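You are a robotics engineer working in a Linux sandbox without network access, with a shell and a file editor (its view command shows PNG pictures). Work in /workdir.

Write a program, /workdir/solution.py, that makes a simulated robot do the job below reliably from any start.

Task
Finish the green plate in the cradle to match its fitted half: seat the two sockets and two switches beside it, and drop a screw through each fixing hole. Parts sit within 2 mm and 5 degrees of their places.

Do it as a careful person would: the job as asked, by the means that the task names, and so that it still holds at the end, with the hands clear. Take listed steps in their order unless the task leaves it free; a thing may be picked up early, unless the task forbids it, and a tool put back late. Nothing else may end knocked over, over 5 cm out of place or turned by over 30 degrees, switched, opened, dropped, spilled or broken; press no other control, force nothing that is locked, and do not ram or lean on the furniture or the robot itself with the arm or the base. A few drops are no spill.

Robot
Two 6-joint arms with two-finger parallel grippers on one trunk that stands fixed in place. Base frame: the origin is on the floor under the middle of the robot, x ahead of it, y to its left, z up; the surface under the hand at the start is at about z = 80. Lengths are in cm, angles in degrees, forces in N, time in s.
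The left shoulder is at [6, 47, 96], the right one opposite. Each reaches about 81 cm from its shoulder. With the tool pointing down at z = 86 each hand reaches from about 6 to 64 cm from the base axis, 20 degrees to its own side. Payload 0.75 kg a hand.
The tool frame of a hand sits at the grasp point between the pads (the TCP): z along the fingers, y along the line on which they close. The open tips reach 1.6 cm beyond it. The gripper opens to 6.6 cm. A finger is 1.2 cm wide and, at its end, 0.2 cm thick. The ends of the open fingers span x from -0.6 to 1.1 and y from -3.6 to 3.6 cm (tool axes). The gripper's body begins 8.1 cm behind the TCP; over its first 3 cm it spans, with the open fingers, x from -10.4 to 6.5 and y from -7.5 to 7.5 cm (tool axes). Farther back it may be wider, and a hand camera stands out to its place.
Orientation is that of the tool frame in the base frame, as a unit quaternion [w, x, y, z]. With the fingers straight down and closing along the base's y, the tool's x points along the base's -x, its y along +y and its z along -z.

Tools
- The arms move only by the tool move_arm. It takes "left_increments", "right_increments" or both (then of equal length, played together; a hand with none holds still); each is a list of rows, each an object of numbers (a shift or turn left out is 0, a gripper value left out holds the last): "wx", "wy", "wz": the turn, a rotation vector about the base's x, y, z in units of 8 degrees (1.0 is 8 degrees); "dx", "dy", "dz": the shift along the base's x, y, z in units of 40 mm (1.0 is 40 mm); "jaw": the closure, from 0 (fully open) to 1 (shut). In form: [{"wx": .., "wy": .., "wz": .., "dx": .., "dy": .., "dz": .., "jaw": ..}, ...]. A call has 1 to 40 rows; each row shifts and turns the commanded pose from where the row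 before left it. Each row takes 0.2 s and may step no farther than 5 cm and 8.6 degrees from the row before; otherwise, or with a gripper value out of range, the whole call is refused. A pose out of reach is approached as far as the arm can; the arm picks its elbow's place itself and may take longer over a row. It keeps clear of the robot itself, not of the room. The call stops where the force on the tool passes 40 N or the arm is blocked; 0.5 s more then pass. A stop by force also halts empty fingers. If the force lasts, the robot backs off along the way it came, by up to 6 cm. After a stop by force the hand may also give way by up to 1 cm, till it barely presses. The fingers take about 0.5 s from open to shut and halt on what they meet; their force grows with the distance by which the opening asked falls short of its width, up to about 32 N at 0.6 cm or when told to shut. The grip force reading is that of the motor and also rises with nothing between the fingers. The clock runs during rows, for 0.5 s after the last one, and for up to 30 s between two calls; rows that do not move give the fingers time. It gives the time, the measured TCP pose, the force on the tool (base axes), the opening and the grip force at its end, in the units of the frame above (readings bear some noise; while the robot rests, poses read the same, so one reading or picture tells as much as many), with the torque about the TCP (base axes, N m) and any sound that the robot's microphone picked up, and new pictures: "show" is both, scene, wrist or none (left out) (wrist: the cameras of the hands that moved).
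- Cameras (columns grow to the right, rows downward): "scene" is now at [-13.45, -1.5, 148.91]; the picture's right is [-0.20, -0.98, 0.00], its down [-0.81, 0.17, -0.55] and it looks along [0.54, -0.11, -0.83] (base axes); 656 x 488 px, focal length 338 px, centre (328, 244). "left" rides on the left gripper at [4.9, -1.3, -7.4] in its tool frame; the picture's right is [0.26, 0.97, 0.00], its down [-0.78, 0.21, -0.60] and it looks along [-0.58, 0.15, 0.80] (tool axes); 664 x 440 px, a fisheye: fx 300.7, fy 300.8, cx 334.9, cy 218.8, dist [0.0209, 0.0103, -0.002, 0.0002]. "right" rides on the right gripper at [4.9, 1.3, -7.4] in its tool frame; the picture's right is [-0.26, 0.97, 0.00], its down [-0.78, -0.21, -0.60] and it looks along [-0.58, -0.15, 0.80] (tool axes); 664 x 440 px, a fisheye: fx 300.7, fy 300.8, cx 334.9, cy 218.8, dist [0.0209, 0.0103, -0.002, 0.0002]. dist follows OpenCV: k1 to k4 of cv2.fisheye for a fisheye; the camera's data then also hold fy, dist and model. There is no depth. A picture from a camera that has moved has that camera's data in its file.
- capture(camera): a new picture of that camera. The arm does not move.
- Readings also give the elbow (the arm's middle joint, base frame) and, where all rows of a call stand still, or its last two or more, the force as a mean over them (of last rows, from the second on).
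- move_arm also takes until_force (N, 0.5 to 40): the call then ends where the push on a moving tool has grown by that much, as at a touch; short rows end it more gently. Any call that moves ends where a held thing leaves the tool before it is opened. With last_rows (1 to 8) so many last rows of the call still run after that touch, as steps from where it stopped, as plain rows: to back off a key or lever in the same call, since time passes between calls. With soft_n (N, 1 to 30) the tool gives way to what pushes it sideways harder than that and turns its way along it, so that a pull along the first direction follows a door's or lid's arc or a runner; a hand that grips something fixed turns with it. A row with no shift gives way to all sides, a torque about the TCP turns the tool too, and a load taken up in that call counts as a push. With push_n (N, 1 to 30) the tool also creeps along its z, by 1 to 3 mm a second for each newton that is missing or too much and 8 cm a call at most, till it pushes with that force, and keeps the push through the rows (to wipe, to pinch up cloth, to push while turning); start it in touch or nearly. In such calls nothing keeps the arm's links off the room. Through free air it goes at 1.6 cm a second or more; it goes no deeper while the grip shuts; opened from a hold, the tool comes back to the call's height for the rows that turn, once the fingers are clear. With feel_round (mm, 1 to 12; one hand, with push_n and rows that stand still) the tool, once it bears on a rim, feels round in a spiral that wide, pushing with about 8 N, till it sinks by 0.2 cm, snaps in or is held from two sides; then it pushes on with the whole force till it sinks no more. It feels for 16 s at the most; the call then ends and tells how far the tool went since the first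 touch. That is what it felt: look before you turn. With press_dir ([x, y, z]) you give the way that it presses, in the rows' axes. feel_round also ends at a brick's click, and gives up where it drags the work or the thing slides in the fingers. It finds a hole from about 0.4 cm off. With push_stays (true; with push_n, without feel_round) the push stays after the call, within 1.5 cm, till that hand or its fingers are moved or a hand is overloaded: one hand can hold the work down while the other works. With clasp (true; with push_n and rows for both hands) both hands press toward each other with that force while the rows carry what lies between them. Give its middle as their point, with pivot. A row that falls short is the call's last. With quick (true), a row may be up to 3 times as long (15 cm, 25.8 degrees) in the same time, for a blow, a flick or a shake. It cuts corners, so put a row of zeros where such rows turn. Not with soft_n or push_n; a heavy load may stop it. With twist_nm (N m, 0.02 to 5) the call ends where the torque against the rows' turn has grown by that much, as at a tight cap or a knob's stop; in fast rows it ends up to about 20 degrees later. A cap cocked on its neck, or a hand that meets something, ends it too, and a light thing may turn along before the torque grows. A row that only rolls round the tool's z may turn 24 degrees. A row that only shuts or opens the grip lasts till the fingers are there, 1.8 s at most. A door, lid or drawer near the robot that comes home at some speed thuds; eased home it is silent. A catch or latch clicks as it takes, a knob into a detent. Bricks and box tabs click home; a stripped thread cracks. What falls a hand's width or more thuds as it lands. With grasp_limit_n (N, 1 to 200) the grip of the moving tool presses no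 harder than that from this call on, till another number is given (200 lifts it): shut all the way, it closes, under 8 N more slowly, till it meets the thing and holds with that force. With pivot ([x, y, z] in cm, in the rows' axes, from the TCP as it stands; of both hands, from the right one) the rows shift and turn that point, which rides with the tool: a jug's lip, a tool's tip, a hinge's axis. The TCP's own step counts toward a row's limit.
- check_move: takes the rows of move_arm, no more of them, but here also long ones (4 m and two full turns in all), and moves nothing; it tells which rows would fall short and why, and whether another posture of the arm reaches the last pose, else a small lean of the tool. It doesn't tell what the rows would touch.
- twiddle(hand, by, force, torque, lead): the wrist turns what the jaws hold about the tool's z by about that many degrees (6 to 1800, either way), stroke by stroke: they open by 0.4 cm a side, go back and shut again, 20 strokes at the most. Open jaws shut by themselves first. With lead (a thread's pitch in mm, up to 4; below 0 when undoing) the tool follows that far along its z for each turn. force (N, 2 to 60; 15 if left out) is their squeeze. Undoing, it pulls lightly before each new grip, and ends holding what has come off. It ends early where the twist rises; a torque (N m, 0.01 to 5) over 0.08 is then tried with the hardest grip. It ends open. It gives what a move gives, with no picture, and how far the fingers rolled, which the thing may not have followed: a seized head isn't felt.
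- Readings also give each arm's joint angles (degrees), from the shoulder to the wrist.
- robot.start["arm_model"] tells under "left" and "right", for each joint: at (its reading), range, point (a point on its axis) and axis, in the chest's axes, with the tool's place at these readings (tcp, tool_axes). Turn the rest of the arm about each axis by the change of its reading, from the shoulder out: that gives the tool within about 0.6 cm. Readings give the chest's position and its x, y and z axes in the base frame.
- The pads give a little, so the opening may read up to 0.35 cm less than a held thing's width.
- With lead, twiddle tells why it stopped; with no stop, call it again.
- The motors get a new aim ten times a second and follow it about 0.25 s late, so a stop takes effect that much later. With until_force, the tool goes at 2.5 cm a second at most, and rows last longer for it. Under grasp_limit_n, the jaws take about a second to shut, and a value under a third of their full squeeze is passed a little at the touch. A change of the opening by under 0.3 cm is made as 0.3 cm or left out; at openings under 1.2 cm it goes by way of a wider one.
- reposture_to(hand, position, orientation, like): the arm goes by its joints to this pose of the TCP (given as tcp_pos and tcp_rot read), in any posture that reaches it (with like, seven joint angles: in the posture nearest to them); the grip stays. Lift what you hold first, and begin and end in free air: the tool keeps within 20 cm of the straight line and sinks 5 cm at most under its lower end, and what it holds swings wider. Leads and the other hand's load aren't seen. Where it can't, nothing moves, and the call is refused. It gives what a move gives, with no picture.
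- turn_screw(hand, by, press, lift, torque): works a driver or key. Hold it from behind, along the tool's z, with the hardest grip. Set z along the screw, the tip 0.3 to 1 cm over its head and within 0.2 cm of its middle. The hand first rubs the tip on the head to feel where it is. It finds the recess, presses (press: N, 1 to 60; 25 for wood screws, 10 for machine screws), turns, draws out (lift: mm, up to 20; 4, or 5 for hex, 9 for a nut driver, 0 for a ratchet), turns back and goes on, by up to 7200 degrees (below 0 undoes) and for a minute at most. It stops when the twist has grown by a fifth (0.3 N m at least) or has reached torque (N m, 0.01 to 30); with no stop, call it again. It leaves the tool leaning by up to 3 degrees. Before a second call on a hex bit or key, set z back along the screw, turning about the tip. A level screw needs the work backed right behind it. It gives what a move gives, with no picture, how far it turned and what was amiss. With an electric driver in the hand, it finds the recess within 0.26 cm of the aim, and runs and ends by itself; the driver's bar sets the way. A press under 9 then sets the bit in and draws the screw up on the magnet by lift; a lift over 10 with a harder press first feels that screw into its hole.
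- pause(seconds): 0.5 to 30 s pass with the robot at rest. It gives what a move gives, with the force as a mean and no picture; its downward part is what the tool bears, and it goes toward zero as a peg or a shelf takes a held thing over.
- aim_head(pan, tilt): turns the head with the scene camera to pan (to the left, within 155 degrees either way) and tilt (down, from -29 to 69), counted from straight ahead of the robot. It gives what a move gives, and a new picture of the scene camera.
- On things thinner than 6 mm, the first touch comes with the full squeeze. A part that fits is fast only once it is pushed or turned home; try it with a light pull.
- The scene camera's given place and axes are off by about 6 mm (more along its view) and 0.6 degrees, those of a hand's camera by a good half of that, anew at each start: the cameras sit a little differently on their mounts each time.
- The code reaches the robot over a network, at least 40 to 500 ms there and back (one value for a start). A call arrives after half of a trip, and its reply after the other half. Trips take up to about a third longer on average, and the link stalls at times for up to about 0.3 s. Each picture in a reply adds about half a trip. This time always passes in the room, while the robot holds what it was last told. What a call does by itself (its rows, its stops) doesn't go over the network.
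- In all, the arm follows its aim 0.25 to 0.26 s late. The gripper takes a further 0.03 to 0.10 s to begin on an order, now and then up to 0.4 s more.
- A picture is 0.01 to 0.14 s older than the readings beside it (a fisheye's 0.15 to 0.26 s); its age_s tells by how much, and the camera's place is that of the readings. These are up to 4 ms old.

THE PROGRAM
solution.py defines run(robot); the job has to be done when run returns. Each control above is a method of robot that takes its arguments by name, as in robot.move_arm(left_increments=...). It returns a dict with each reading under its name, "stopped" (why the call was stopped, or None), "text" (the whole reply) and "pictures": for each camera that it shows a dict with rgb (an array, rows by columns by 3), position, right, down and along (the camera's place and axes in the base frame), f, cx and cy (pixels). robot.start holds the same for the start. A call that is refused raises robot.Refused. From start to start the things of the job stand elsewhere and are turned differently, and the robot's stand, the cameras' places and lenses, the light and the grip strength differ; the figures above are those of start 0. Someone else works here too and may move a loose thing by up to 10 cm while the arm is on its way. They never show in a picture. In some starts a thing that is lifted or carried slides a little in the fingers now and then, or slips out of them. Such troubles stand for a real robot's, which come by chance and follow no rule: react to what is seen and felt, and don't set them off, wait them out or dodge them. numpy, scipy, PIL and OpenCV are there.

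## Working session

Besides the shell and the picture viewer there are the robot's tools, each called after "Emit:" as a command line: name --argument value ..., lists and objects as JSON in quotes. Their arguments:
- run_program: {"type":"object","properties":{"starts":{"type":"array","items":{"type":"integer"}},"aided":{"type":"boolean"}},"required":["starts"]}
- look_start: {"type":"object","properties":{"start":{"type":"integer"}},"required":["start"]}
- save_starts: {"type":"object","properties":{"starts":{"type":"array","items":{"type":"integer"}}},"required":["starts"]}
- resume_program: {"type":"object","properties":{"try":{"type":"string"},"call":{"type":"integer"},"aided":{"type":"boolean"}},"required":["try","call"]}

Start 0 reads:
time_s: 0.0
left_tcp_pos: [30.71, 17.63, 109.63]
left_tcp_rot: [-0.007, 0.002, 1.0, 0.009]
left_force: [-0.5, -0.8, -0.1]
left_wrist_torque: [-0.01, -0.02, 0.02]
left_opening: 6.61
left_grip_force: 0.0
left_joint angles: [49.9, 6.2, 0.0, 75.4, 0.0, 99.7, 49.7]
left_elbow: [11.9, 40.01, 125.2]
right_tcp_pos: [34.15, -8.58, 102.67]
right_tcp_rot: [-0.007, -0.004, 1.0, -0.009]
right_force: [-0.4, 1.1, 0.1]
right_wrist_torque: [-0.01, -0.04, 0.0]
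right_opening: 6.61
right_grip_force: 0.0
right_joint angles: [53.7, 25.2, 0.0, 60.9, 0.1, 95.2, 53.3]
right_elbow: [16.7, -32.3, 120.6]
chest position: [-0.01, 0.0, 96.01]
chest axes: [[1.0, 0.0, 0.0], [0.0, 1.0, 0.0], [0.0, 0.0, 1.0]]
head pan, tilt: [-11.6, 56.3]
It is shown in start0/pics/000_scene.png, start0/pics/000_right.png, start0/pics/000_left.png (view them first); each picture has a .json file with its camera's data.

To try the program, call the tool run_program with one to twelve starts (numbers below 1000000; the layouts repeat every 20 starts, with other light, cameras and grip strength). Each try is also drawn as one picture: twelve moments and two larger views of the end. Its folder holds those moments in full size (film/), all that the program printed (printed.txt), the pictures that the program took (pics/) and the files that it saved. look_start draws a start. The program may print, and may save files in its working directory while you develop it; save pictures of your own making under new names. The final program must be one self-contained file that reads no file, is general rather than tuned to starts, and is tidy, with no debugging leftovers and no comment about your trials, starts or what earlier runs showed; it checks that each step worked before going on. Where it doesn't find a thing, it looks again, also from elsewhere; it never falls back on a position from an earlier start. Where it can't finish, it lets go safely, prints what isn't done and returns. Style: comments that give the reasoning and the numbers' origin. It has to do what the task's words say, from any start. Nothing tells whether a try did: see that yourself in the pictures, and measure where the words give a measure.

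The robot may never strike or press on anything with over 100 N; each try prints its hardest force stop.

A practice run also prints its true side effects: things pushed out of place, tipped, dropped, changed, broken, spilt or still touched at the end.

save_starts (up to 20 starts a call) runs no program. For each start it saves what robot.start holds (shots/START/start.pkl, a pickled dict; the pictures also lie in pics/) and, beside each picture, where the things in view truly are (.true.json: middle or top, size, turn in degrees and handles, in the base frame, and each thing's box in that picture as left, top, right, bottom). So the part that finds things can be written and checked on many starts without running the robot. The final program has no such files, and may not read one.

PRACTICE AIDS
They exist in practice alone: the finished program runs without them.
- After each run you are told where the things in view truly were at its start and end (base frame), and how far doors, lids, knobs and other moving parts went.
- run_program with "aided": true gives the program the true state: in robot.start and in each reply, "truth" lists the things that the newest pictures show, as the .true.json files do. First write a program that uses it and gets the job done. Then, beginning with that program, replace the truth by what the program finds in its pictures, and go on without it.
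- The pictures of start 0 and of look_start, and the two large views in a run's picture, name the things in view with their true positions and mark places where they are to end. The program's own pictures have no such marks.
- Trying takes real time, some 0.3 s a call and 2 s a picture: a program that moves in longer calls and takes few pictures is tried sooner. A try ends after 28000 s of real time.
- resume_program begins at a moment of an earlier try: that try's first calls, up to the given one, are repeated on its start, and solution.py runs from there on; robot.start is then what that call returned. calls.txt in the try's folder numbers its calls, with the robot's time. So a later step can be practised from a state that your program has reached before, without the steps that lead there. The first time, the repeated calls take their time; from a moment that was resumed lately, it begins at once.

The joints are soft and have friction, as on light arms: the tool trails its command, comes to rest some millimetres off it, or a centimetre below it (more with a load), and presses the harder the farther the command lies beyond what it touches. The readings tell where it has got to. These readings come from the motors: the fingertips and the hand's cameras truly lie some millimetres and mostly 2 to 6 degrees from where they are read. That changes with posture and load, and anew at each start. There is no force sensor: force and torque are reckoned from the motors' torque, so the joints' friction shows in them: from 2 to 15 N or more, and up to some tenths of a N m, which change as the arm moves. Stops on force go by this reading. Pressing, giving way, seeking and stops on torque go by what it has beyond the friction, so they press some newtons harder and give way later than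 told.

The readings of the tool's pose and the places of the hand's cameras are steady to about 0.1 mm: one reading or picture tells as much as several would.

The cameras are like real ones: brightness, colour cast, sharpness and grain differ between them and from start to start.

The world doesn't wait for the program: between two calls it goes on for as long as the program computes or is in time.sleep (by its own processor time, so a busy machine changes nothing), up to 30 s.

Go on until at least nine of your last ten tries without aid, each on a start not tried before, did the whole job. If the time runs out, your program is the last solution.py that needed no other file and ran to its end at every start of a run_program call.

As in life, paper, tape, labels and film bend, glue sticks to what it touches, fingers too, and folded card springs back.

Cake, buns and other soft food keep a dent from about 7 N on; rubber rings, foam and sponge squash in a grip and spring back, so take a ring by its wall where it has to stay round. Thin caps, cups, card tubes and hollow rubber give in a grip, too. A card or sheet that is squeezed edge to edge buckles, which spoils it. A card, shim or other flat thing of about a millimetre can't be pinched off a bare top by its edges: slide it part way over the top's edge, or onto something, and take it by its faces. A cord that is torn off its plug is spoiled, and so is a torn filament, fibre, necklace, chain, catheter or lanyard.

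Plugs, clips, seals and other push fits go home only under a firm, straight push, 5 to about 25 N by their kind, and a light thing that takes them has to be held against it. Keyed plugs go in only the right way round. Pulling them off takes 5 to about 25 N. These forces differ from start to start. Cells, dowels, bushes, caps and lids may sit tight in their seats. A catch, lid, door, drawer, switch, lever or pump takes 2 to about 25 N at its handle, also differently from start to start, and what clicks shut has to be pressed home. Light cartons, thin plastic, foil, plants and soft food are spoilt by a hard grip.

```bash
cd /workdir; ls -laR . | head -50; cat start0/pics/*.json; nproc; free -g; python3 -c "import cv2, scipy, numpy; print(cv2.__version__, scipy.__version__, numpy.__version__)"
```

```text
.:
total 16
drwxr-xr-x  4 agent agent 4096 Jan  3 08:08 .
drwxr-xr-x 22 root  root  4096 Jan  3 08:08 ..
drwxr-xr-x  2 agent agent 4096 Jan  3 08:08 pics
drwxr-xr-x  3 agent agent 4096 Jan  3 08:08 start0

./pics:
total 8
drwxr-xr-x 2 agent agent 4096 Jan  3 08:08 .
drwxr-xr-x 4 agent agent 4096 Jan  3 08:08 ..

./start0:
total 12
drwxr-xr-x 3 agent agent 4096 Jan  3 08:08 .
drwxr-xr-x 4 agent agent 4096 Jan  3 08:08 ..
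drwxr-xr-x 2 agent agent 4096 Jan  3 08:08 pics

./start0/pics:
total 1356
drwxr-xr-x 2 agent agent   4096 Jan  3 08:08 .
drwxr-xr-x 3 agent agent   4096 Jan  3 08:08 ..
-rw-r--r-- 1 agent agent    270 Jan  1  1970 000_left.json
-rw-r--r-- 1 agent agent 404280 Jan  1  1970 000_left.png
-rw-r--r-- 1 agent agent    270 Jan  1  1970 000_right.json
-rw-r--r-- 1 agent agent 456690 Jan  1  1970 000_right.png
-rw-r--r-- 1 agent agent    195 Jan  1  1970 000_scene.json
-rw-r--r-- 1 agent agent 499727 Jan  1  1970 000_scene.png
{"position": [26.0, 16.22, 117.16], "right": [-0.2521, 0.9674, 0.0199], "down": [0.7841, 0.1922, 0.5901], "along": [0.5671, 0.1644, -0.8071], "f": 300.7, "cx": 334.9, "cy": 218.8, "fy": 300.8, "dist": [0.0209, 0.0103, -0.002, 0.0002], "model": "fisheye", "age_s": 0.208}{"position": [29.52, -7.29, 110.1], "right": [0.249, 0.9683, -0.0205], "down": [0.7855, -0.1895, 0.5892], "along": [0.5666, -0.1629, -0.8077], "f": 300.7, "cx": 334.9, "cy": 218.8, "fy": 300.8, "dist": [0.0209, 0.0103, -0.002, 0.0002], "model": "fisheye", "age_s": 0.21}{"position": [-13.45, -1.5, 148.91], "right": [-0.2019, -0.9794, 0.0], "down": [-0.815, 0.168, -0.5546], "along": [0.5431, -0.1119, -0.8321], "f": 338.1, "cx": 328.0, "cy": 244.0, "age_s": 0.037}2
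               total        used        free      shared  buff/cache   available
Mem:               3           0           3           0           0           3
Swap:              0           0           0
4.12.0 1.16.1 2.3.5
```

View /workdir/start0/pics/000_scene.png

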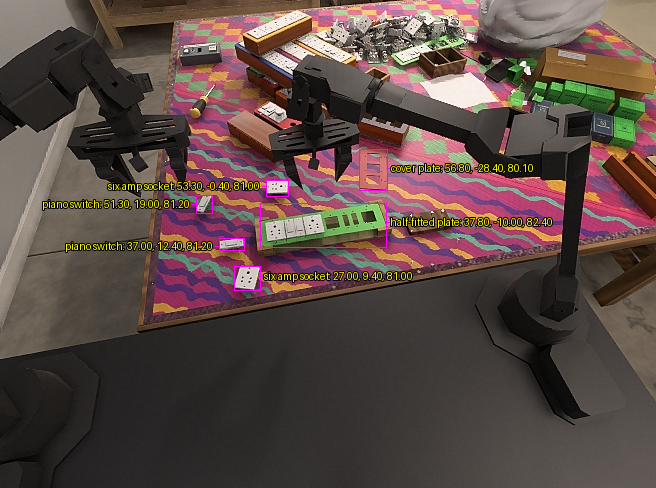

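View /workdir/start0/pics/000_right.png

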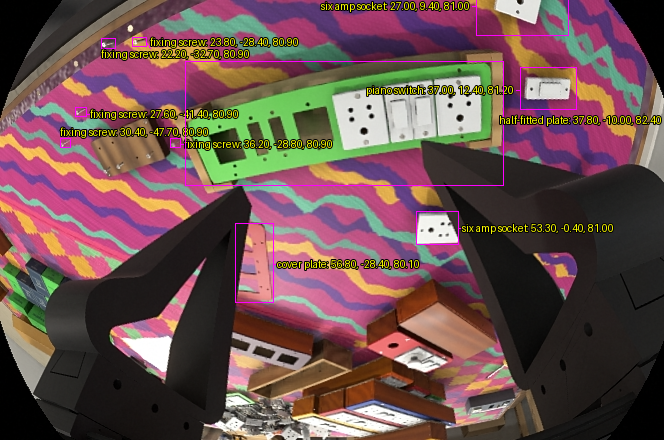

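View /workdir/start0/pics/000_left.png

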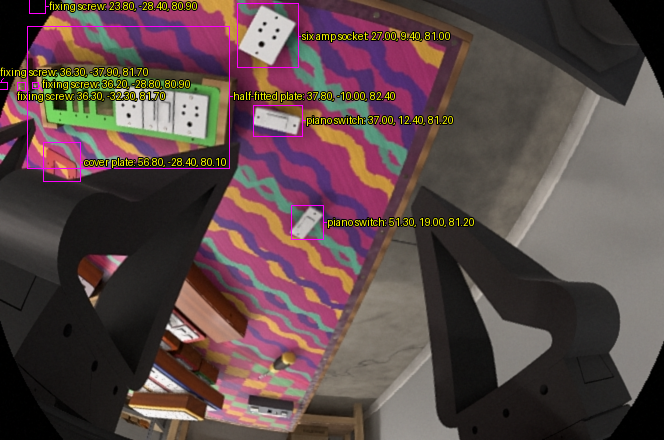

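Emit:
save_starts --starts '[0,1,2,3,4,5,6,7,8,9,10,11,12,13,14,15,16,17,18,19]'

```text
shots/0: start.pkl, pics/000_scene.true.json, pics/000_right.true.json, pics/000_left.true.json
shots/1: start.pkl, pics/000_scene.true.json, pics/000_right.true.json, pics/000_left.true.json
shots/2: start.pkl, pics/000_scene.true.json, pics/000_right.true.json, pics/000_left.true.json
shots/3: start.pkl, pics/000_scene.true.json, pics/000_right.true.json, pics/000_left.true.json
shots/4: start.pkl, pics/000_scene.true.json, pics/000_right.true.json, pics/000_left.true.json
shots/5: start.pkl, pics/000_scene.true.json, pics/000_right.true.json, pics/000_left.true.json
shots/6: start.pkl, pics/000_scene.true.json, pics/000_right.true.json, pics/000_left.true.json
shots/7: start.pkl, pics/000_scene.true.json, pics/000_right.true.json, pics/000_left.true.json
shots/8: start.pkl, pics/000_scene.true.json, pics/000_right.true.json, pics/000_left.true.json
shots/9: start.pkl, pics/000_scene.true.json, pics/000_right.true.json, pics/000_left.true.json
shots/10: start.pkl, pics/000_scene.true.json, pics/000_right.true.json, pics/000_left.true.json
shots/11: start.pkl, pics/000_scene.true.json, pics/000_right.true.json, pics/000_left.true.json
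shots/12: start.pkl, pics/000_scene.true.json, pics/000_right.true.json, pics/000_left.true.json
shots/13: start.pkl, pics/000_scene.true.json, pics/000_right.true.json, pics/000_left.true.json
shots/14: start.pkl, pics/000_scene.true.json, pics/000_right.true.json, pics/000_left.true.json
shots/15: start.pkl, pics/000_scene.true.json, pics/000_right.true.json, pics/000_left.true.json
shots/16: start.pkl, pics/000_scene.true.json, pics/000_right.true.json, pics/000_left.true.json
shots/17: start.pkl, pics/000_scene.true.json, pics/000_right.true.json, pics/000_left.true.json
shots/18: start.pkl, pics/000_scene.true.json, pics/000_right.true.json, pics/000_left.true.json
shots/19: start.pkl, pics/000_scene.true.json, pics/000_right.true.json, pics/000_left.true.json
```

Emit:
look_start --start 1

```text
time_s: 0.0
left_tcp_pos: [25.88, 13.17, 110.87]
left_tcp_rot: [-0.006, 0.002, 1.0, 0.011]
left_force: [0.2, -0.2, 0.7]
left_wrist_torque: [0.0, -0.07, -0.02]
left_opening: 6.6
left_grip_force: 0.0
left_joint angles: [59.6, 8.5, 0.0, 69.8, 0.1, 103.1, 59.4]
left_elbow: [11.19, 38.08, 124.8]
right_tcp_pos: [28.29, -5.4, 106.34]
right_tcp_rot: [-0.005, -0.003, 1.0, -0.01]
right_force: [0.9, 0.5, 0.4]
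right_wrist_torque: [-0.03, 0.04, 0.0]
right_opening: 6.6
right_grip_force: 0.1
right_joint angles: [61.8, 25.3, 0.0, 53.7, 0.1, 102.3, 61.4]
right_elbow: [14.59, -30.99, 120.61]
chest position: [0.0, -0.0, 95.97]
chest axes: [[1.0, 0.0, 0.0], [0.0, 1.0, 0.0], [0.0, 0.0, 1.0]]
head pan, tilt: [-6.6, 49.1]
pictures: runs/002_start1/pics/000_scene.png, runs/002_start1/pics/000_right.png, runs/002_start1/pics/000_left.png
```

```bash
cd /workdir; ls shots/0/pics; for f in shots/0/pics/*.true.json; do echo $f; cat $f; echo; done; python3 -c "
import pickle
s=pickle.load(open('shots/0/start.pkl','rb'))
for k,v in s.items():
    if k=='pictures':
        for c,p in v.items(): print(c,{a:(b if a!='rgb' else b.shape) for a,b in p.items()})
    else: print(k,repr(v))
"
```

```text
000_left.json
000_left.png
000_left.true.json
000_right.json
000_right.png
000_right.true.json
000_scene.json
000_scene.png
000_scene.true.json
shots/0/pics/000_left.true.json
{"time_s": 0.0, "things": [{"name": "six amp socket", "centre": [53.3, -0.4, 81.0], "size": [4.5, 5.6, 2.1], "yaw": 172.0, "tilt": 0, "foot_top_z": [80.0, 82.1]}, {"name": "fixing screw", "centre": [23.8, -28.4, 80.9], "size": [0.6, 0.6, 1.8], "yaw": 98.0, "tilt": 0, "foot_top_z": [80.0, 81.8], "box": [29, -3, 45, 13]}, {"name": "fixing screw", "centre": [22.2, -32.7, 80.9], "size": [0.6, 0.6, 1.8], "yaw": -166.0, "tilt": 0, "foot_top_z": [80.0, 81.8]}, {"name": "piano switch", "centre": [37.0, 12.4, 81.2], "size": [2.2, 5.6, 2.4], "yaw": -2.0, "tilt": 0, "foot_top_z": [80.0, 82.4], "box": [253, 105, 302, 136]}, {"name": "fixing screw", "centre": [27.6, -41.4, 80.9], "size": [0.6, 0.6, 1.8], "yaw": -108.0, "tilt": 0, "foot_top_z": [80.0, 81.8]}, {"name": "fixing screw", "centre": [30.4, -47.7, 80.9], "size": [0.6, 0.6, 1.8], "yaw":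 -25.0, "tilt": 0, "foot_top_z": [80.0, 81.8]}, {"name": "piano switch", "centre": [51.3, 19.0, 81.2], "size": [2.2, 5.6, 2.4], "yaw": -112.0, "tilt": 0, "foot_top_z": [80.0, 82.4], "box": [291, 205, 323, 239]}, {"name": "fixing screw", "centre": [36.3, -32.3, 81.7], "size": [0.6, 0.6, 1.8], "yaw": -90.0, "tilt": 0, "foot_top_z": [80.8, 82.6], "box": [17, 82, 25, 90]}, {"name": "fixing screw", "centre": [36.2, -28.8, 80.9], "size": [0.6, 0.6, 1.8], "yaw": -12.0, "tilt": 0, "foot_top_z": [80.0, 81.8], "box": [32, 82, 38, 88]}, {"name": "six amp socket", "centre": [27.0, 9.4, 81.0], "size": [4.5, 5.6, 2.1], "yaw": -108.0, "tilt": 0, "foot_top_z": [80.0, 82.1], "box": [237, 3, 298, 67]}, {"name": "fixing screw", "centre": [36.3, -37.9, 81.7], "size": [0.6, 0.6, 1.8], "yaw": -90.0, "tilt": 0, "foot_top_z": [80.8, 82.6], "box": [-1, 82, 7, 89]}, {"name": "half-fitted plate", "centre": [37.8, -10.0, 82.4], "size": [30.3, 7.8, 2.4], "yaw": -90.0, "tilt": 0, "foot_top_z": [81.3, 83.6], "box": [27, 26, 229, 168]}, {"name": "cover plate", "centre": [56.8, -28.4, 80.1], "size": [16.4, 7.8, 0.3], "yaw": 164.0, "tilt": 0, "foot_top_z": [80.0, 80.3], "box": [43, 142, 80, 181]}]}
shots/0/pics/000_right.true.json
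{"time_s": 0.0, "things": [{"name": "six amp socket", "centre": [53.3, -0.4, 81.0], "size": [4.5, 5.6, 2.1], "yaw": 172.0, "tilt": 0, "foot_top_z": [80.0, 82.1], "box": [416, 211, 458, 244]}, {"name": "fixing screw", "centre": [23.8, -28.4, 80.9], "size": [0.6, 0.6, 1.8], "yaw": 98.0, "tilt": 0, "foot_top_z": [80.0, 81.8], "box": [132, 37, 146, 46]}, {"name": "fixing screw", "centre": [22.2, -32.7, 80.9], "size": [0.6, 0.6, 1.8], "yaw": -166.0, "tilt": 0, "foot_top_z": [80.0, 81.8], "box": [101, 38, 115, 48]}, {"name": "piano switch", "centre": [37.0, 12.4, 81.2], "size": [2.2, 5.6, 2.4], "yaw": -2.0, "tilt": 0, "foot_top_z": [80.0, 82.4], "box": [520, 67, 576, 109]}, {"name": "fixing screw", "centre": [27.6, -41.4, 80.9], "size": [0.6, 0.6, 1.8], "yaw": -108.0, "tilt": 0, "foot_top_z": [80.0, 81.8], "box": [75, 107, 86, 116]}, {"name": "fixing screw", "centre": [30.4, -47.7, 80.9], "size": [0.6, 0.6, 1.8], "yaw": -25.0, "tilt": 0, "foot_top_z": [80.0, 81.8], "box": [60, 138, 70, 147]}, {"name": "piano switch", "centre": [51.3, 19.0, 81.2], "size": [2.2, 5.6, 2.4], "yaw": -112.0, "tilt": 0, "foot_top_z": [80.0, 82.4]}, {"name": "fixing screw", "centre": [36.3, -32.3, 81.7], "size": [0.6, 0.6, 1.8], "yaw": -90.0, "tilt": 0, "foot_top_z": [80.8, 82.6]}, {"name": "fixing screw", "centre": [36.2, -28.8, 80.9], "size": [0.6, 0.6, 1.8], "yaw": -12.0, "tilt": 0, "foot_top_z": [80.0, 81.8], "box": [170, 138, 180, 147]}, {"name": "six amp socket", "centre": [27.0, 9.4, 81.0], "size": [4.5, 5.6, 2.1], "yaw": -108.0, "tilt": 0, "foot_top_z": [80.0, 82.1], "box": [476, -54, 568, 35]}, {"name": "fixing screw", "centre": [36.3, -37.9, 81.7], "size": [0.6, 0.6, 1.8], "yaw": -90.0, "tilt": 0, "foot_top_z": [80.8, 82.6]}, {"name": "half-fitted plate", "centre": [37.8, -10.0, 82.4], "size":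 [30.3, 7.8, 2.4], "yaw": -90.0, "tilt": 0, "foot_top_z": [81.3, 83.6], "box": [185, 61, 503, 185]}, {"name": "cover plate", "centre": [56.8, -28.4, 80.1], "size": [16.4, 7.8, 0.3], "yaw": 164.0, "tilt": 0, "foot_top_z": [80.0, 80.3], "box": [235, 223, 273, 302]}]}
shots/0/pics/000_scene.true.json
{"time_s": 0.0, "things": [{"name": "six amp socket", "centre": [53.3, -0.4, 81.0], "size": [4.5, 5.6, 2.1], "yaw": 172.0, "tilt": 0, "foot_top_z": [80.0, 82.1], "box": [266, 180, 288, 196]}, {"name": "fixing screw", "centre": [23.8, -28.4, 80.9], "size": [0.6, 0.6, 1.8], "yaw": 98.0, "tilt": 0, "foot_top_z": [80.0, 81.8]}, {"name": "fixing screw", "centre": [22.2, -32.7, 80.9], "size": [0.6, 0.6, 1.8], "yaw": -166.0, "tilt": 0, "foot_top_z": [80.0, 81.8]}, {"name": "piano switch", "centre": [37.0, 12.4, 81.2], "size": [2.2, 5.6, 2.4], "yaw": -2.0, "tilt": 0, "foot_top_z": [80.0, 82.4], "box": [219, 238, 244, 250]}, {"name": "fixing screw", "centre": [27.6, -41.4, 80.9], "size": [0.6, 0.6, 1.8], "yaw": -108.0, "tilt": 0, "foot_top_z": [80.0, 81.8]}, {"name": "fixing screw", "centre": [30.4, -47.7, 80.9], "size": [0.6, 0.6, 1.8], "yaw": -25.0, "tilt": 0, "foot_top_z": [80.0, 81.8]}, {"name": "piano switch", "centre": [51.3, 19.0, 81.2], "size": [2.2, 5.6, 2.4], "yaw": -112.0, "tilt": 0, "foot_top_z": [80.0, 82.4], "box": [196, 195, 212, 213]}, {"name": "fixing screw", "centre": [36.3, -32.3, 81.7], "size": [0.6, 0.6, 1.8], "yaw": -90.0, "tilt": 0, "foot_top_z": [80.8, 82.6]}, {"name": "fixing screw", "centre": [36.2, -28.8, 80.9], "size": [0.6, 0.6, 1.8], "yaw": -12.0, "tilt": 0, "foot_top_z": [80.0, 81.8]}, {"name": "six amp socket", "centre": [27.0, 9.4, 81.0], "size": [4.5, 5.6, 2.1], "yaw": -108.0, "tilt": 0, "foot_top_z": [80.0, 82.1], "box": [234, 266, 260, 290]}, {"name":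 "fixing screw", "centre": [36.3, -37.9, 81.7], "size": [0.6, 0.6, 1.8], "yaw": -90.0, "tilt": 0, "foot_top_z": [80.8, 82.6]}, {"name": "half-fitted plate", "centre": [37.8, -10.0, 82.4], "size": [30.3, 7.8, 2.4], "yaw": -90.0, "tilt": 0, "foot_top_z": [81.3, 83.6], "box": [260, 203, 386, 247]}, {"name": "cover plate", "centre": [56.8, -28.4, 80.1], "size": [16.4, 7.8, 0.3], "yaw": 164.0, "tilt": 0, "foot_top_z": [80.0, 80.3], "box": [359, 149, 387, 190]}]}
stopped None
text 'time_s: 0.0\nleft_tcp_pos: [30.71, 17.63, 109.63]\nleft_tcp_rot: [-0.007, 0.002, 1.0, 0.009]\nleft_force: [-0.5, -0.8, -0.1]\nleft_wrist_torque: [-0.01, -0.02, 0.02]\nleft_opening: 6.61\nleft_grip_force: 0.0\nleft_joint angles: [49.9, 6.2, 0.0, 75.4, 0.0, 99.7, 49.7]\nleft_elbow: [11.9, 40.01, 125.2]\nright_tcp_pos: [34.15, -8.58, 102.67]\nright_tcp_rot: [-0.007, -0.004, 1.0, -0.009]\nright_force: [-0.4, 1.1, 0.1]\nright_wrist_torque: [-0.01, -0.04, 0.0]\nright_opening: 6.61\nright_grip_force: 0.0\nright_joint angles: [53.7, 25.2, 0.0, 60.9, 0.1, 95.2, 53.3]\nright_elbow: [16.7, -32.3, 120.6]\nchest position: [-0.01, 0.0, 96.01]\nchest axes: [[1.0, 0.0, 0.0], [0.0, 1.0, 0.0], [0.0, 0.0, 1.0]]\nhead pan, tilt: [-11.6, 56.3]'
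time_s 0.0
left_tcp_pos [30.71, 17.63, 109.63]
left_tcp_rot [-0.007, 0.002, 1.0, 0.009]
left_force [-0.5, -0.8, -0.1]
left_wrist_torque [-0.01, -0.02, 0.02]
left_opening 6.61
left_grip_force 0.0
left_joint angles [49.9, 6.2, 0.0, 75.4, 0.0, 99.7, 49.7]
left_elbow [11.9, 40.01, 125.2]
right_tcp_pos [34.15, -8.58, 102.67]
right_tcp_rot [-0.007, -0.004, 1.0, -0.009]
right_force [-0.4, 1.1, 0.1]
right_wrist_torque [-0.01, -0.04, 0.0]
right_opening 6.61
right_grip_force 0.0
right_joint angles [53.7, 25.2, 0.0, 60.9, 0.1, 95.2, 53.3]
right_elbow [16.7, -32.3, 120.6]
chest position [-0.01, 0.0, 96.01]
chest axes [[1.0, 0.0, 0.0], [0.0, 1.0, 0.0], [0.0, 0.0, 1.0]]
head pan, tilt [-11.6, 56.3]
scene {'position': array([-13.45,  -1.5 , 148.91]), 'right': array([-0.2019, -0.9794,  0.    ]), 'down': array([-0.815 ,  0.168 , -0.5546]), 'along': array([ 0.5431, -0.1119, -0.8321]), 'f': 338.1, 'cx': 328.0, 'cy': 244.0, 'age_s': 0.037, 'rgb': (488, 656, 3)}
right {'position': array([ 29.52,  -7.29, 110.1 ]), 'right': array([ 0.249 ,  0.9683, -0.0205]), 'down': array([ 0.7855, -0.1895,  0.5892]), 'along': array([ 0.5666, -0.1629, -0.8077]), 'f': 300.7, 'cx': 334.9, 'cy': 218.8, 'fy': 300.8, 'dist': array([ 0.0209,  0.0103, -0.002 ,  0.0002]), 'model': 'fisheye', 'age_s': 0.21, 'rgb': (440, 664, 3)}
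left {'position': array([ 26.  ,  16.22, 117.16]), 'right': array([-0.2521,  0.9674,  0.0199]), 'down': array([0.7841, 0.1922, 0.5901]), 'along': array([ 0.5671,  0.1644, -0.8071]), 'f': 300.7, 'cx': 334.9, 'cy': 218.8, 'fy': 300.8, 'dist': array([ 0.0209,  0.0103, -0.002 ,  0.0002]), 'model': 'fisheye', 'age_s': 0.208, 'rgb': (440, 664, 3)}
arm_model {'left': {'at': [49.94, 6.18, 0.0, 75.37, -0.01, 99.71, 49.68], 'range': [[-175.0, 175.0], [-104.0, 70.0], [0.0, 0.0], [2.0, 178.0], [-175.0, 175.0], [-105.0, 126.0], [-175.0, 175.0]], 'point': [[6.0, 47.0, -4.8], [6.0, 47.0, 0.0], [6.0, 47.0, 0.0], [11.89, 40.0, 29.18], [24.62, 24.86, 32.12], [30.99, 17.29, 33.59], [30.84, 17.46, 23.12]], 'axis': [[0.0, 0.0, -1.0], [0.7653, 0.6437, 0.0], [0.0, 0.0, 0.0], [0.7653, 0.6437, 0.0], [-0.6367, 0.757, -0.147], [0.7653, 0.6437, 0.0001], [0.014, -0.0168, 0.9998]], 'slides': [False, False, False, False, False, False, False], 'tcp': [30.72, 17.62, 13.62], 'tool_axes': [[-0.9999, 0.0035, 0.0133], [0.0038, 0.9999, 0.0168], [-0.0132, 0.0168, -0.9998]]}, 'right': {'at': [53.74, 25.22, 0.0, 60.91, 0.09, 95.23, 53.29], 'range': [[-175.0, 175.0], [-104.0, 70.0], [0.0, 0.0], [2.0, 178.0], [-175.0, 175.0], [-105.0, 126.0], [-175.0, 175.0]], 'point': [[6.0, -47.0, -4.81], [6.0, -47.0, 0.0], [6.0, -47.0, 0.0], [16.75, -32.35, 24.6], [28.55, -16.26, 25.95], [34.45, -8.22, 26.63], [34.29, -8.41, 16.16]], 'axis': [[0.0, 0.0, 1.0], [-0.8063, 0.5915, 0.0], [0.0, 0.0, 0.0], [-0.8063, 0.5915, 0.0], [0.5901, 0.8045, 0.0675], [-0.8064, 0.5914, 0.0015], [-0.0153, -0.0183, -0.9997]], 'slides': [False, False, False, False, False, False, False], 'tcp': [34.15, -8.58, 6.66], 'tool_axes': [[-0.9999, -0.0069, 0.0146], [-0.0072, 0.9998, -0.0182], [-0.0145, -0.0183, -0.9997]]}}
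```

View /workdir/runs/002_start1/pics/000_scene.png

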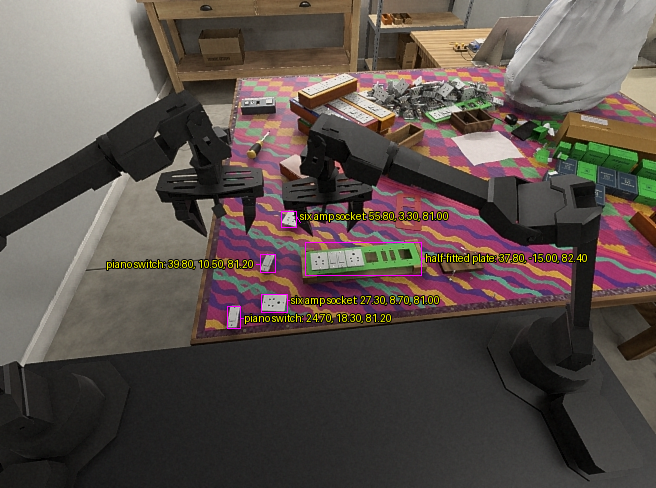

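View /workdir/runs/002_start1/pics/000_right.png

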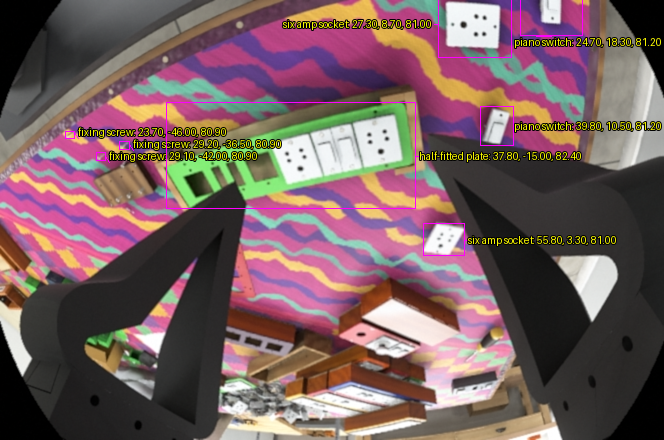

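```bash
cd /workdir; cat > tab.py <<'E'
import json,pickle,numpy as np
from PIL import Image
for s in range(20):
    T={}
    for c in ['scene','right','left']:
        for t in json.load(open(f'shots/{s}/pics/000_{c}.true.json'))['things']:
            T[(t['name'],tuple(t['centre']))]=t
    st=pickle.load(open(f'shots/{s}/start.pkl','rb'))
    print('==',s,st['chest position'],st['left_tcp_pos'],st['right_tcp_pos'], st['pictures']['right']['f'])
    by={}
    for k in sorted(T):
        t=T[k]; by.setdefault(k[0],[]).append(f"{t['centre']}y{t['yaw']:.0f}"+(f"t{t['tilt']}" if t['tilt'] else ''))
    for n in by: print('  ',n,' '.join(by[n]))
ims=[Image.open(f'shots/{s}/pics/000_scene.png').crop((120,100,600,380)) for s in range(20)]
M=Image.new('RGB',(480*4,280*5))
for i,im in enumerate(ims): M.paste(im,(480*(i%4),280*(i//4)))
M.save('m.png')
E
python3 tab.py
```

```text
== 0 [-0.01, 0.0, 96.01] [30.71, 17.63, 109.63] [34.15, -8.58, 102.67] 300.7
   cover plate [56.8, -28.4, 80.1]y164
   fixing screw [22.2, -32.7, 80.9]y-166 [23.8, -28.4, 80.9]y98 [27.6, -41.4, 80.9]y-108 [30.4, -47.7, 80.9]y-25 [36.2, -28.8, 80.9]y-12 [36.3, -37.9, 81.7]y-90 [36.3, -32.3, 81.7]y-90
   half-fitted plate [37.8, -10.0, 82.4]y-90
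   piano switch [37.0, 12.4, 81.2]y-2 [51.3, 19.0, 81.2]y-112
   six amp socket [27.0, 9.4, 81.0]y-108 [53.3, -0.4, 81.0]y172
== 1 [0.0, -0.0, 95.97] [25.88, 13.17, 110.87] [28.29, -5.4, 106.34] 300.7
   fixing screw [23.7, -46.0, 80.9]y114 [29.1, -42.0, 80.9]y72 [29.2, -36.5, 80.9]y-85 [31.6, -38.4, 80.8]y172t22 [36.3, -42.9, 81.7]y-90 [36.3, -40.1, 81.7]y-90 [36.3, -37.3, 81.7]y-90 [39.8, -44.6, 80.2]y105t85
   half-fitted plate [37.8, -15.0, 82.4]y-90
   piano switch [24.7, 18.3, 81.2]y-94 [39.8, 10.5, 81.2]y72
   six amp socket [27.3, 8.7, 81.0]y172 [55.8, 3.3, 81.0]y-116
== 2 [-0.02, -0.01, 96.01] [34.62, 23.57, 105.3] [28.3, -5.08, 108.62] 300.7
   fixing screw [23.8, -37.0, 80.9]y25
   half-fitted plate [37.8, -20.0, 82.4]y-90
   piano switch [30.9, 20.6, 81.2]y-67 [33.9, 14.1, 81.2]y3
   six amp socket [26.4, 8.3, 81.0]y28 [36.2, 5.6, 81.0]y-54
== 3 [-0.01, 0.0, 96.0] [34.29, 8.5, 102.59] [32.16, -14.59, 102.76] 300.7
   fixing screw [33.1, -52.6, 80.9]y-78
   half-fitted plate [47.8, -25.0, 82.4]y-90
   piano switch [38.6, 5.7, 81.2]y29 [46.7, 9.6, 81.2]y167
   six amp socket [46.6, -1.6, 81.0]y-100 [65.1, -10.7, 81.0]y-55
== 4 [0.01, -0.0, 96.0] [30.87, 17.4, 108.54] [26.28, -12.0, 108.63] 300.7
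   fixing screw [23.1, -37.1, 80.2]y66t85 [44.3, -39.0, 80.9]y63
   half-fitted plate [37.8, -20.0, 82.4]y-90
   piano switch [35.5, 8.5, 81.2]y-47 [56.0, 16.7, 81.2]y-7
   six amp socket [26.6, 0.4, 81.0]y-24 [52.1, 3.8, 81.0]y164
== 5 [-0.01, 0.0, 96.0] [33.46, 11.33, 102.69] [33.9, -24.36, 105.58] 300.7
   cover plate [56.8, -43.4, 80.1]y164
   fixing screw [24.4, -51.4, 80.9]y131 [24.8, -36.9, 80.9]y179 [28.9, -51.8, 80.9]y42 [31.4, -59.4, 80.9]y154
   half-fitted plate [37.8, -25.0, 82.4]y-90
   piano switch [29.9, 9.8, 81.2]y-72 [55.7, -4.5, 81.2]y113
   six amp socket [38.6, 1.1, 81.0]y149 [49.9, -12.6, 81.0]y-56
== 6 [-0.01, 0.02, 96.01] [32.48, 14.1, 105.79] [40.21, -24.35, 102.73] 300.7Traceback (most recent call last):
  File "/workdir/tab.py", line 12, in <module>
    t=T[k]; by.setdefault(k[0],[]).append(f"{t['centre']}y{t['yaw']:.0f}"+(f"t{t['tilt']}" if t['tilt'] else ''))
                                                           ~^^^^^^^
KeyError: 'yaw'
```

View /workdir/m.png

```text
The path /workdir/m.png does not exist. Please provide a valid path.
```

```bash
cd /workdir; sed -i "s/{t\['yaw'\]:.0f}/{t.get('yaw')}/; s/if t\['tilt'\]/if t.get('tilt')/" tab.py; python3 tab.py | tail -n +34
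```

```text
   cover plate [56.8, -43.4, 80.1]y164.0
   fan regulator knob [79.5, -19.7, 86.4]yNone
   fixing screw [22.2, -54.5, 80.9]y-10.0 [24.7, -36.5, 80.9]y37.0 [27.2, -54.5, 80.9]y57.0 [28.8, -39.6, 80.9]y111.0 [33.3, -52.9, 81.7]y-90.0 [34.0, -44.0, 80.9]y-96.0 [41.2, -46.5, 80.2]y-169.0t85 [44.3, -48.2, 80.9]y151.0
   half-fitted plate [37.8, -25.0, 82.4]y-90.0
   piano switch [33.3, 3.9, 81.2]y-19.0 [42.8, 12.7, 81.2]y-135.0
   six amp socket [25.9, -8.1, 81.0]y148.0 [43.4, 0.3, 81.0]y60.0
   upturned back box [75.1, -12.7, 82.3]y-143.0t180
== 7 [0.01, -0.01, 96.0] [35.03, 4.48, 102.54] [29.74, -29.5, 115.22] 300.7
   half-fitted plate [42.8, -30.0, 82.4]y-90.0
   piano switch [41.6, -1.3, 81.2]y-66.0 [51.0, -8.0, 81.2]y-166.0
   six amp socket [30.7, -15.6, 81.0]y-83.0 [54.6, -22.5, 81.0]y35.0
== 8 [0.01, -0.01, 96.0] [28.39, 21.33, 115.18] [34.75, -5.16, 102.51] 300.7
   fixing screw [35.5, -27.3, 80.9]y-168.0 [36.2, -46.1, 80.9]y-93.0 [39.0, -49.8, 80.9]y-166.0
   half-fitted plate [47.8, -10.0, 82.4]y-90.0
   piano switch [42.2, 24.8, 81.2]y60.0 [67.6, 14.5, 81.2]y-38.0
   six amp socket [43.7, 13.2, 81.0]y84.0 [57.1, 12.3, 81.0]y-141.0
== 9 [0.02, -0.01, 95.99] [32.94, 12.9, 102.73] [33.23, -11.68, 102.73] 300.7
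   cover plate [56.8, -38.4, 80.1]y164.0
   fixing screw [26.7, -41.4, 80.9]y-128.0 [27.2, -33.8, 80.9]y-66.0 [27.5, -48.1, 80.9]y-28.0 [33.6, -56.8, 80.9]y9.0 [46.1, -25.6, 80.9]y-83.0
   half-fitted plate [37.8, -20.0, 82.4]y-90.0
   piano switch [29.9, 7.4, 81.2]y49.0 [45.9, 10.6, 81.2]y-105.0
   six amp socket [39.1, 4.1, 81.0]y-179.0 [48.6, -3.4, 81.0]y-93.0
== 10 [0.0, 0.01, 95.98] [29.44, 19.78, 111.04] [34.06, -8.91, 102.62] 300.7
   cover plate [61.8, -33.4, 80.1]y164.0
   fixing screw [31.5, -37.7, 80.2]y121.0t84 [33.8, -31.6, 80.9]y53.0 [34.3, -48.1, 80.9]y-131.0 [40.6, -40.0, 81.9]y178.0t24 [41.3, -42.9, 81.7]y-90.0 [41.3, -37.3, 81.7]y-90.0
   half-fitted plate [42.8, -15.0, 82.4]y-90.0
   piano switch [46.0, 11.4, 81.2]y-110.0 [59.2, 13.8, 81.2]y-34.0
   six amp socket [32.6, 13.0, 81.0]y-16.0 [55.5, 2.5, 81.0]y148.0
== 11 [0.01, 0.0, 96.0] [31.62, 15.94, 107.14] [26.95, -10.36, 108.18] 300.7
   fixing screw [24.6, -37.2, 80.9]y-73.0 [25.0, -51.1, 80.9]y-12.0 [26.6, -46.4, 80.9]y152.0 [43.4, -41.4, 80.2]y-62.0t85
   half-fitted plate [37.8, -20.0, 82.4]y-90.0
   piano switch [26.6, 7.3, 81.2]y6.0 [45.6, 14.7, 81.2]y-120.0
   six amp socket [25.9, -3.1, 81.0]y54.0 [40.5, 1.6, 81.0]y-103.0
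== 12 [-0.01, -0.01, 95.99] [33.74, 10.5, 102.69] [33.42, -11.17, 102.61] 300.7
   fixing screw [23.9, -40.1, 80.9]y174.0 [26.3, -49.3, 80.9]y-15.0 [27.0, -56.1, 80.9]y90.0 [30.6, -46.3, 80.9]y60.0 [30.6, -36.2, 80.9]y-120.0
   half-fitted plate [37.8, -25.0, 82.4]y-90.0
   piano switch [32.7, 12.2, 81.2]y-73.0 [52.0, 11.7, 81.2]y96.0
   six amp socket [25.5, -7.5, 81.0]y-39.0 [41.4, 2.5, 81.0]y151.0
== 13 [0.0, 0.0, 96.0] [31.28, 16.69, 110.63] [33.78, -10.01, 102.59] 300.7
   cover plate [61.8, -38.4, 80.1]y164.0
   fixing screw [28.7, -35.0, 80.9]y-32.0 [30.6, -47.7, 80.9]y-148.0 [33.9, -45.8, 80.9]y2.0 [34.4, -56.2, 80.9]y-126.0 [34.7, -33.0, 80.9]y-65.0 [41.3, -42.3, 81.7]y-90.0
   half-fitted plate [42.8, -20.0, 82.4]y-90.0
   piano switch [33.6, 11.3, 81.2]y-57.0 [56.9, 10.0, 81.2]y-168.0
   six amp socket [33.4, 2.4, 81.0]y-38.0 [41.4, 2.2, 81.0]y91.0
== 14 [0.0, -0.01, 96.01] [36.26, 30.91, 105.48] [39.62, -60.64, 101.79] 300.7
   fixing screw [30.7, -24.5, 80.9]y89.0 [33.6, -22.8, 80.9]y-18.0 [35.5, -41.1, 80.2]y78.0t85 [35.5, -37.9, 80.2]y156.0t85 [41.0, -43.1, 80.9]y124.0 [42.0, -30.3, 80.9]y-60.0 [43.3, -35.9, 80.9]y-139.0 [48.9, -34.7, 80.9]y-130.0
   four-switch carton [63.7, -83.7, 81.5]y54.0
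   piano switch [31.5, 26.8, 81.2]y-116.0 [51.3, 22.6, 81.2]y-20.0
   six amp socket [33.5, 15.8, 81.0]y-74.0 [44.0, 16.9, 81.0]y-85.0
   torn carton [71.6, -80.7, 83.2]y-80.0t1
   two-socket carton [60.2, -88.5, 81.5]y-126.0 [67.2, -79.0, 81.5]y-126.0
== 15 [0.01, 0.0, 96.01] [28.84, 1.56, 106.47] [34.28, -34.44, 114.57] 300.7
   cover plate [56.8, -48.4, 80.1]y164.0
   fixing screw [22.3, -55.7, 80.9]y163.0
   half-fitted plate [37.8, -30.0, 82.4]y-90.0
   piano switch [30.8, -0.2, 81.2]y100.0 [57.4, -1.1, 81.2]y0.0
   six amp socket [28.6, -15.0, 81.0]y174.0 [51.3, -19.2, 81.0]y-58.0
== 16 [-0.0, 0.02, 96.0] [35.01, 35.77, 106.8] [28.64, -2.43, 107.58] 300.7
   fixing screw [25.6, -39.1, 80.9]y81.0
   half-fitted plate [37.8, -10.0, 82.4]y-90.0
   piano switch [27.5, 19.8, 81.2]y-109.0 [44.7, 22.5, 81.2]y-49.0
   six amp socket [26.5, 3.4, 81.0]y94.0 [33.7, 12.9, 81.0]y68.0
== 17 [0.01, -0.02, 95.99] [26.26, 12.38, 107.85] [32.49, -13.85, 102.79] 300.7
   cover plate [56.8, -38.4, 80.1]y164.0
   fixing screw [23.0, -41.2, 80.9]y-136.0 [28.0, -32.9, 80.9]y-89.0 [28.8, -42.9, 80.9]y-42.0 [29.6, -38.0, 80.9]y-87.0 [36.3, -45.1, 81.7]y-90.0 [40.9, -48.3, 80.9]y12.0 [45.5, -48.5, 80.9]y-116.0
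   half-fitted plate [37.8, -20.0, 82.4]y-90.0
   piano switch [26.8, 6.2, 81.2]y113.0 [59.5, 8.3, 81.2]y163.0
   six amp socket [26.5, -4.3, 81.0]y-68.0 [42.4, 10.3, 81.0]y-120.0
== 18 [-0.0, -0.0, 96.01] [29.54, 29.66, 115.64] [34.44, -6.61, 102.57] 300.7
   cover plate [56.8, -33.4, 80.1]y164.0
   fixing screw [25.9, -21.8, 80.2]y176.0t85 [28.0, -34.3, 80.2]y-29.0t85 [31.1, -33.9, 80.9]y-99.0 [33.6, -42.9, 81.8]y162.0t1 [39.9, -51.8, 80.9]y-161.0
   half-fitted plate [37.8, -15.0, 82.4]y-90.0
   piano switch [28.1, 23.3, 81.2]y45.0 [40.0, 21.6, 81.2]y-106.0
   six amp socket [35.9, 12.7, 81.0]y-137.0 [51.7, 10.0, 81.0]y-131.0
   upturned back box [75.1, -2.7, 82.3]y-143.0t180
== 19 [-0.0, -0.01, 96.0] [31.1, 16.9, 108.06] [32.55, -13.62, 102.68] 300.7
   cover plate [56.8, -38.4, 80.1]y164.0
   fixing screw [22.4, -42.3, 80.9]y7.0 [23.6, -35.9, 80.9]y-96.0 [26.6, -32.2, 80.9]y73.0 [35.7, -55.2, 80.9]y132.0
   half-fitted plate [37.8, -20.0, 82.4]y-90.0
   piano switch [25.2, 11.4, 81.2]y-63.0 [59.8, -0.9, 81.2]y60.0
   six amp socket [29.9, 3.4, 81.0]y70.0 [45.0, 1.0, 81.0]y-71.0
```

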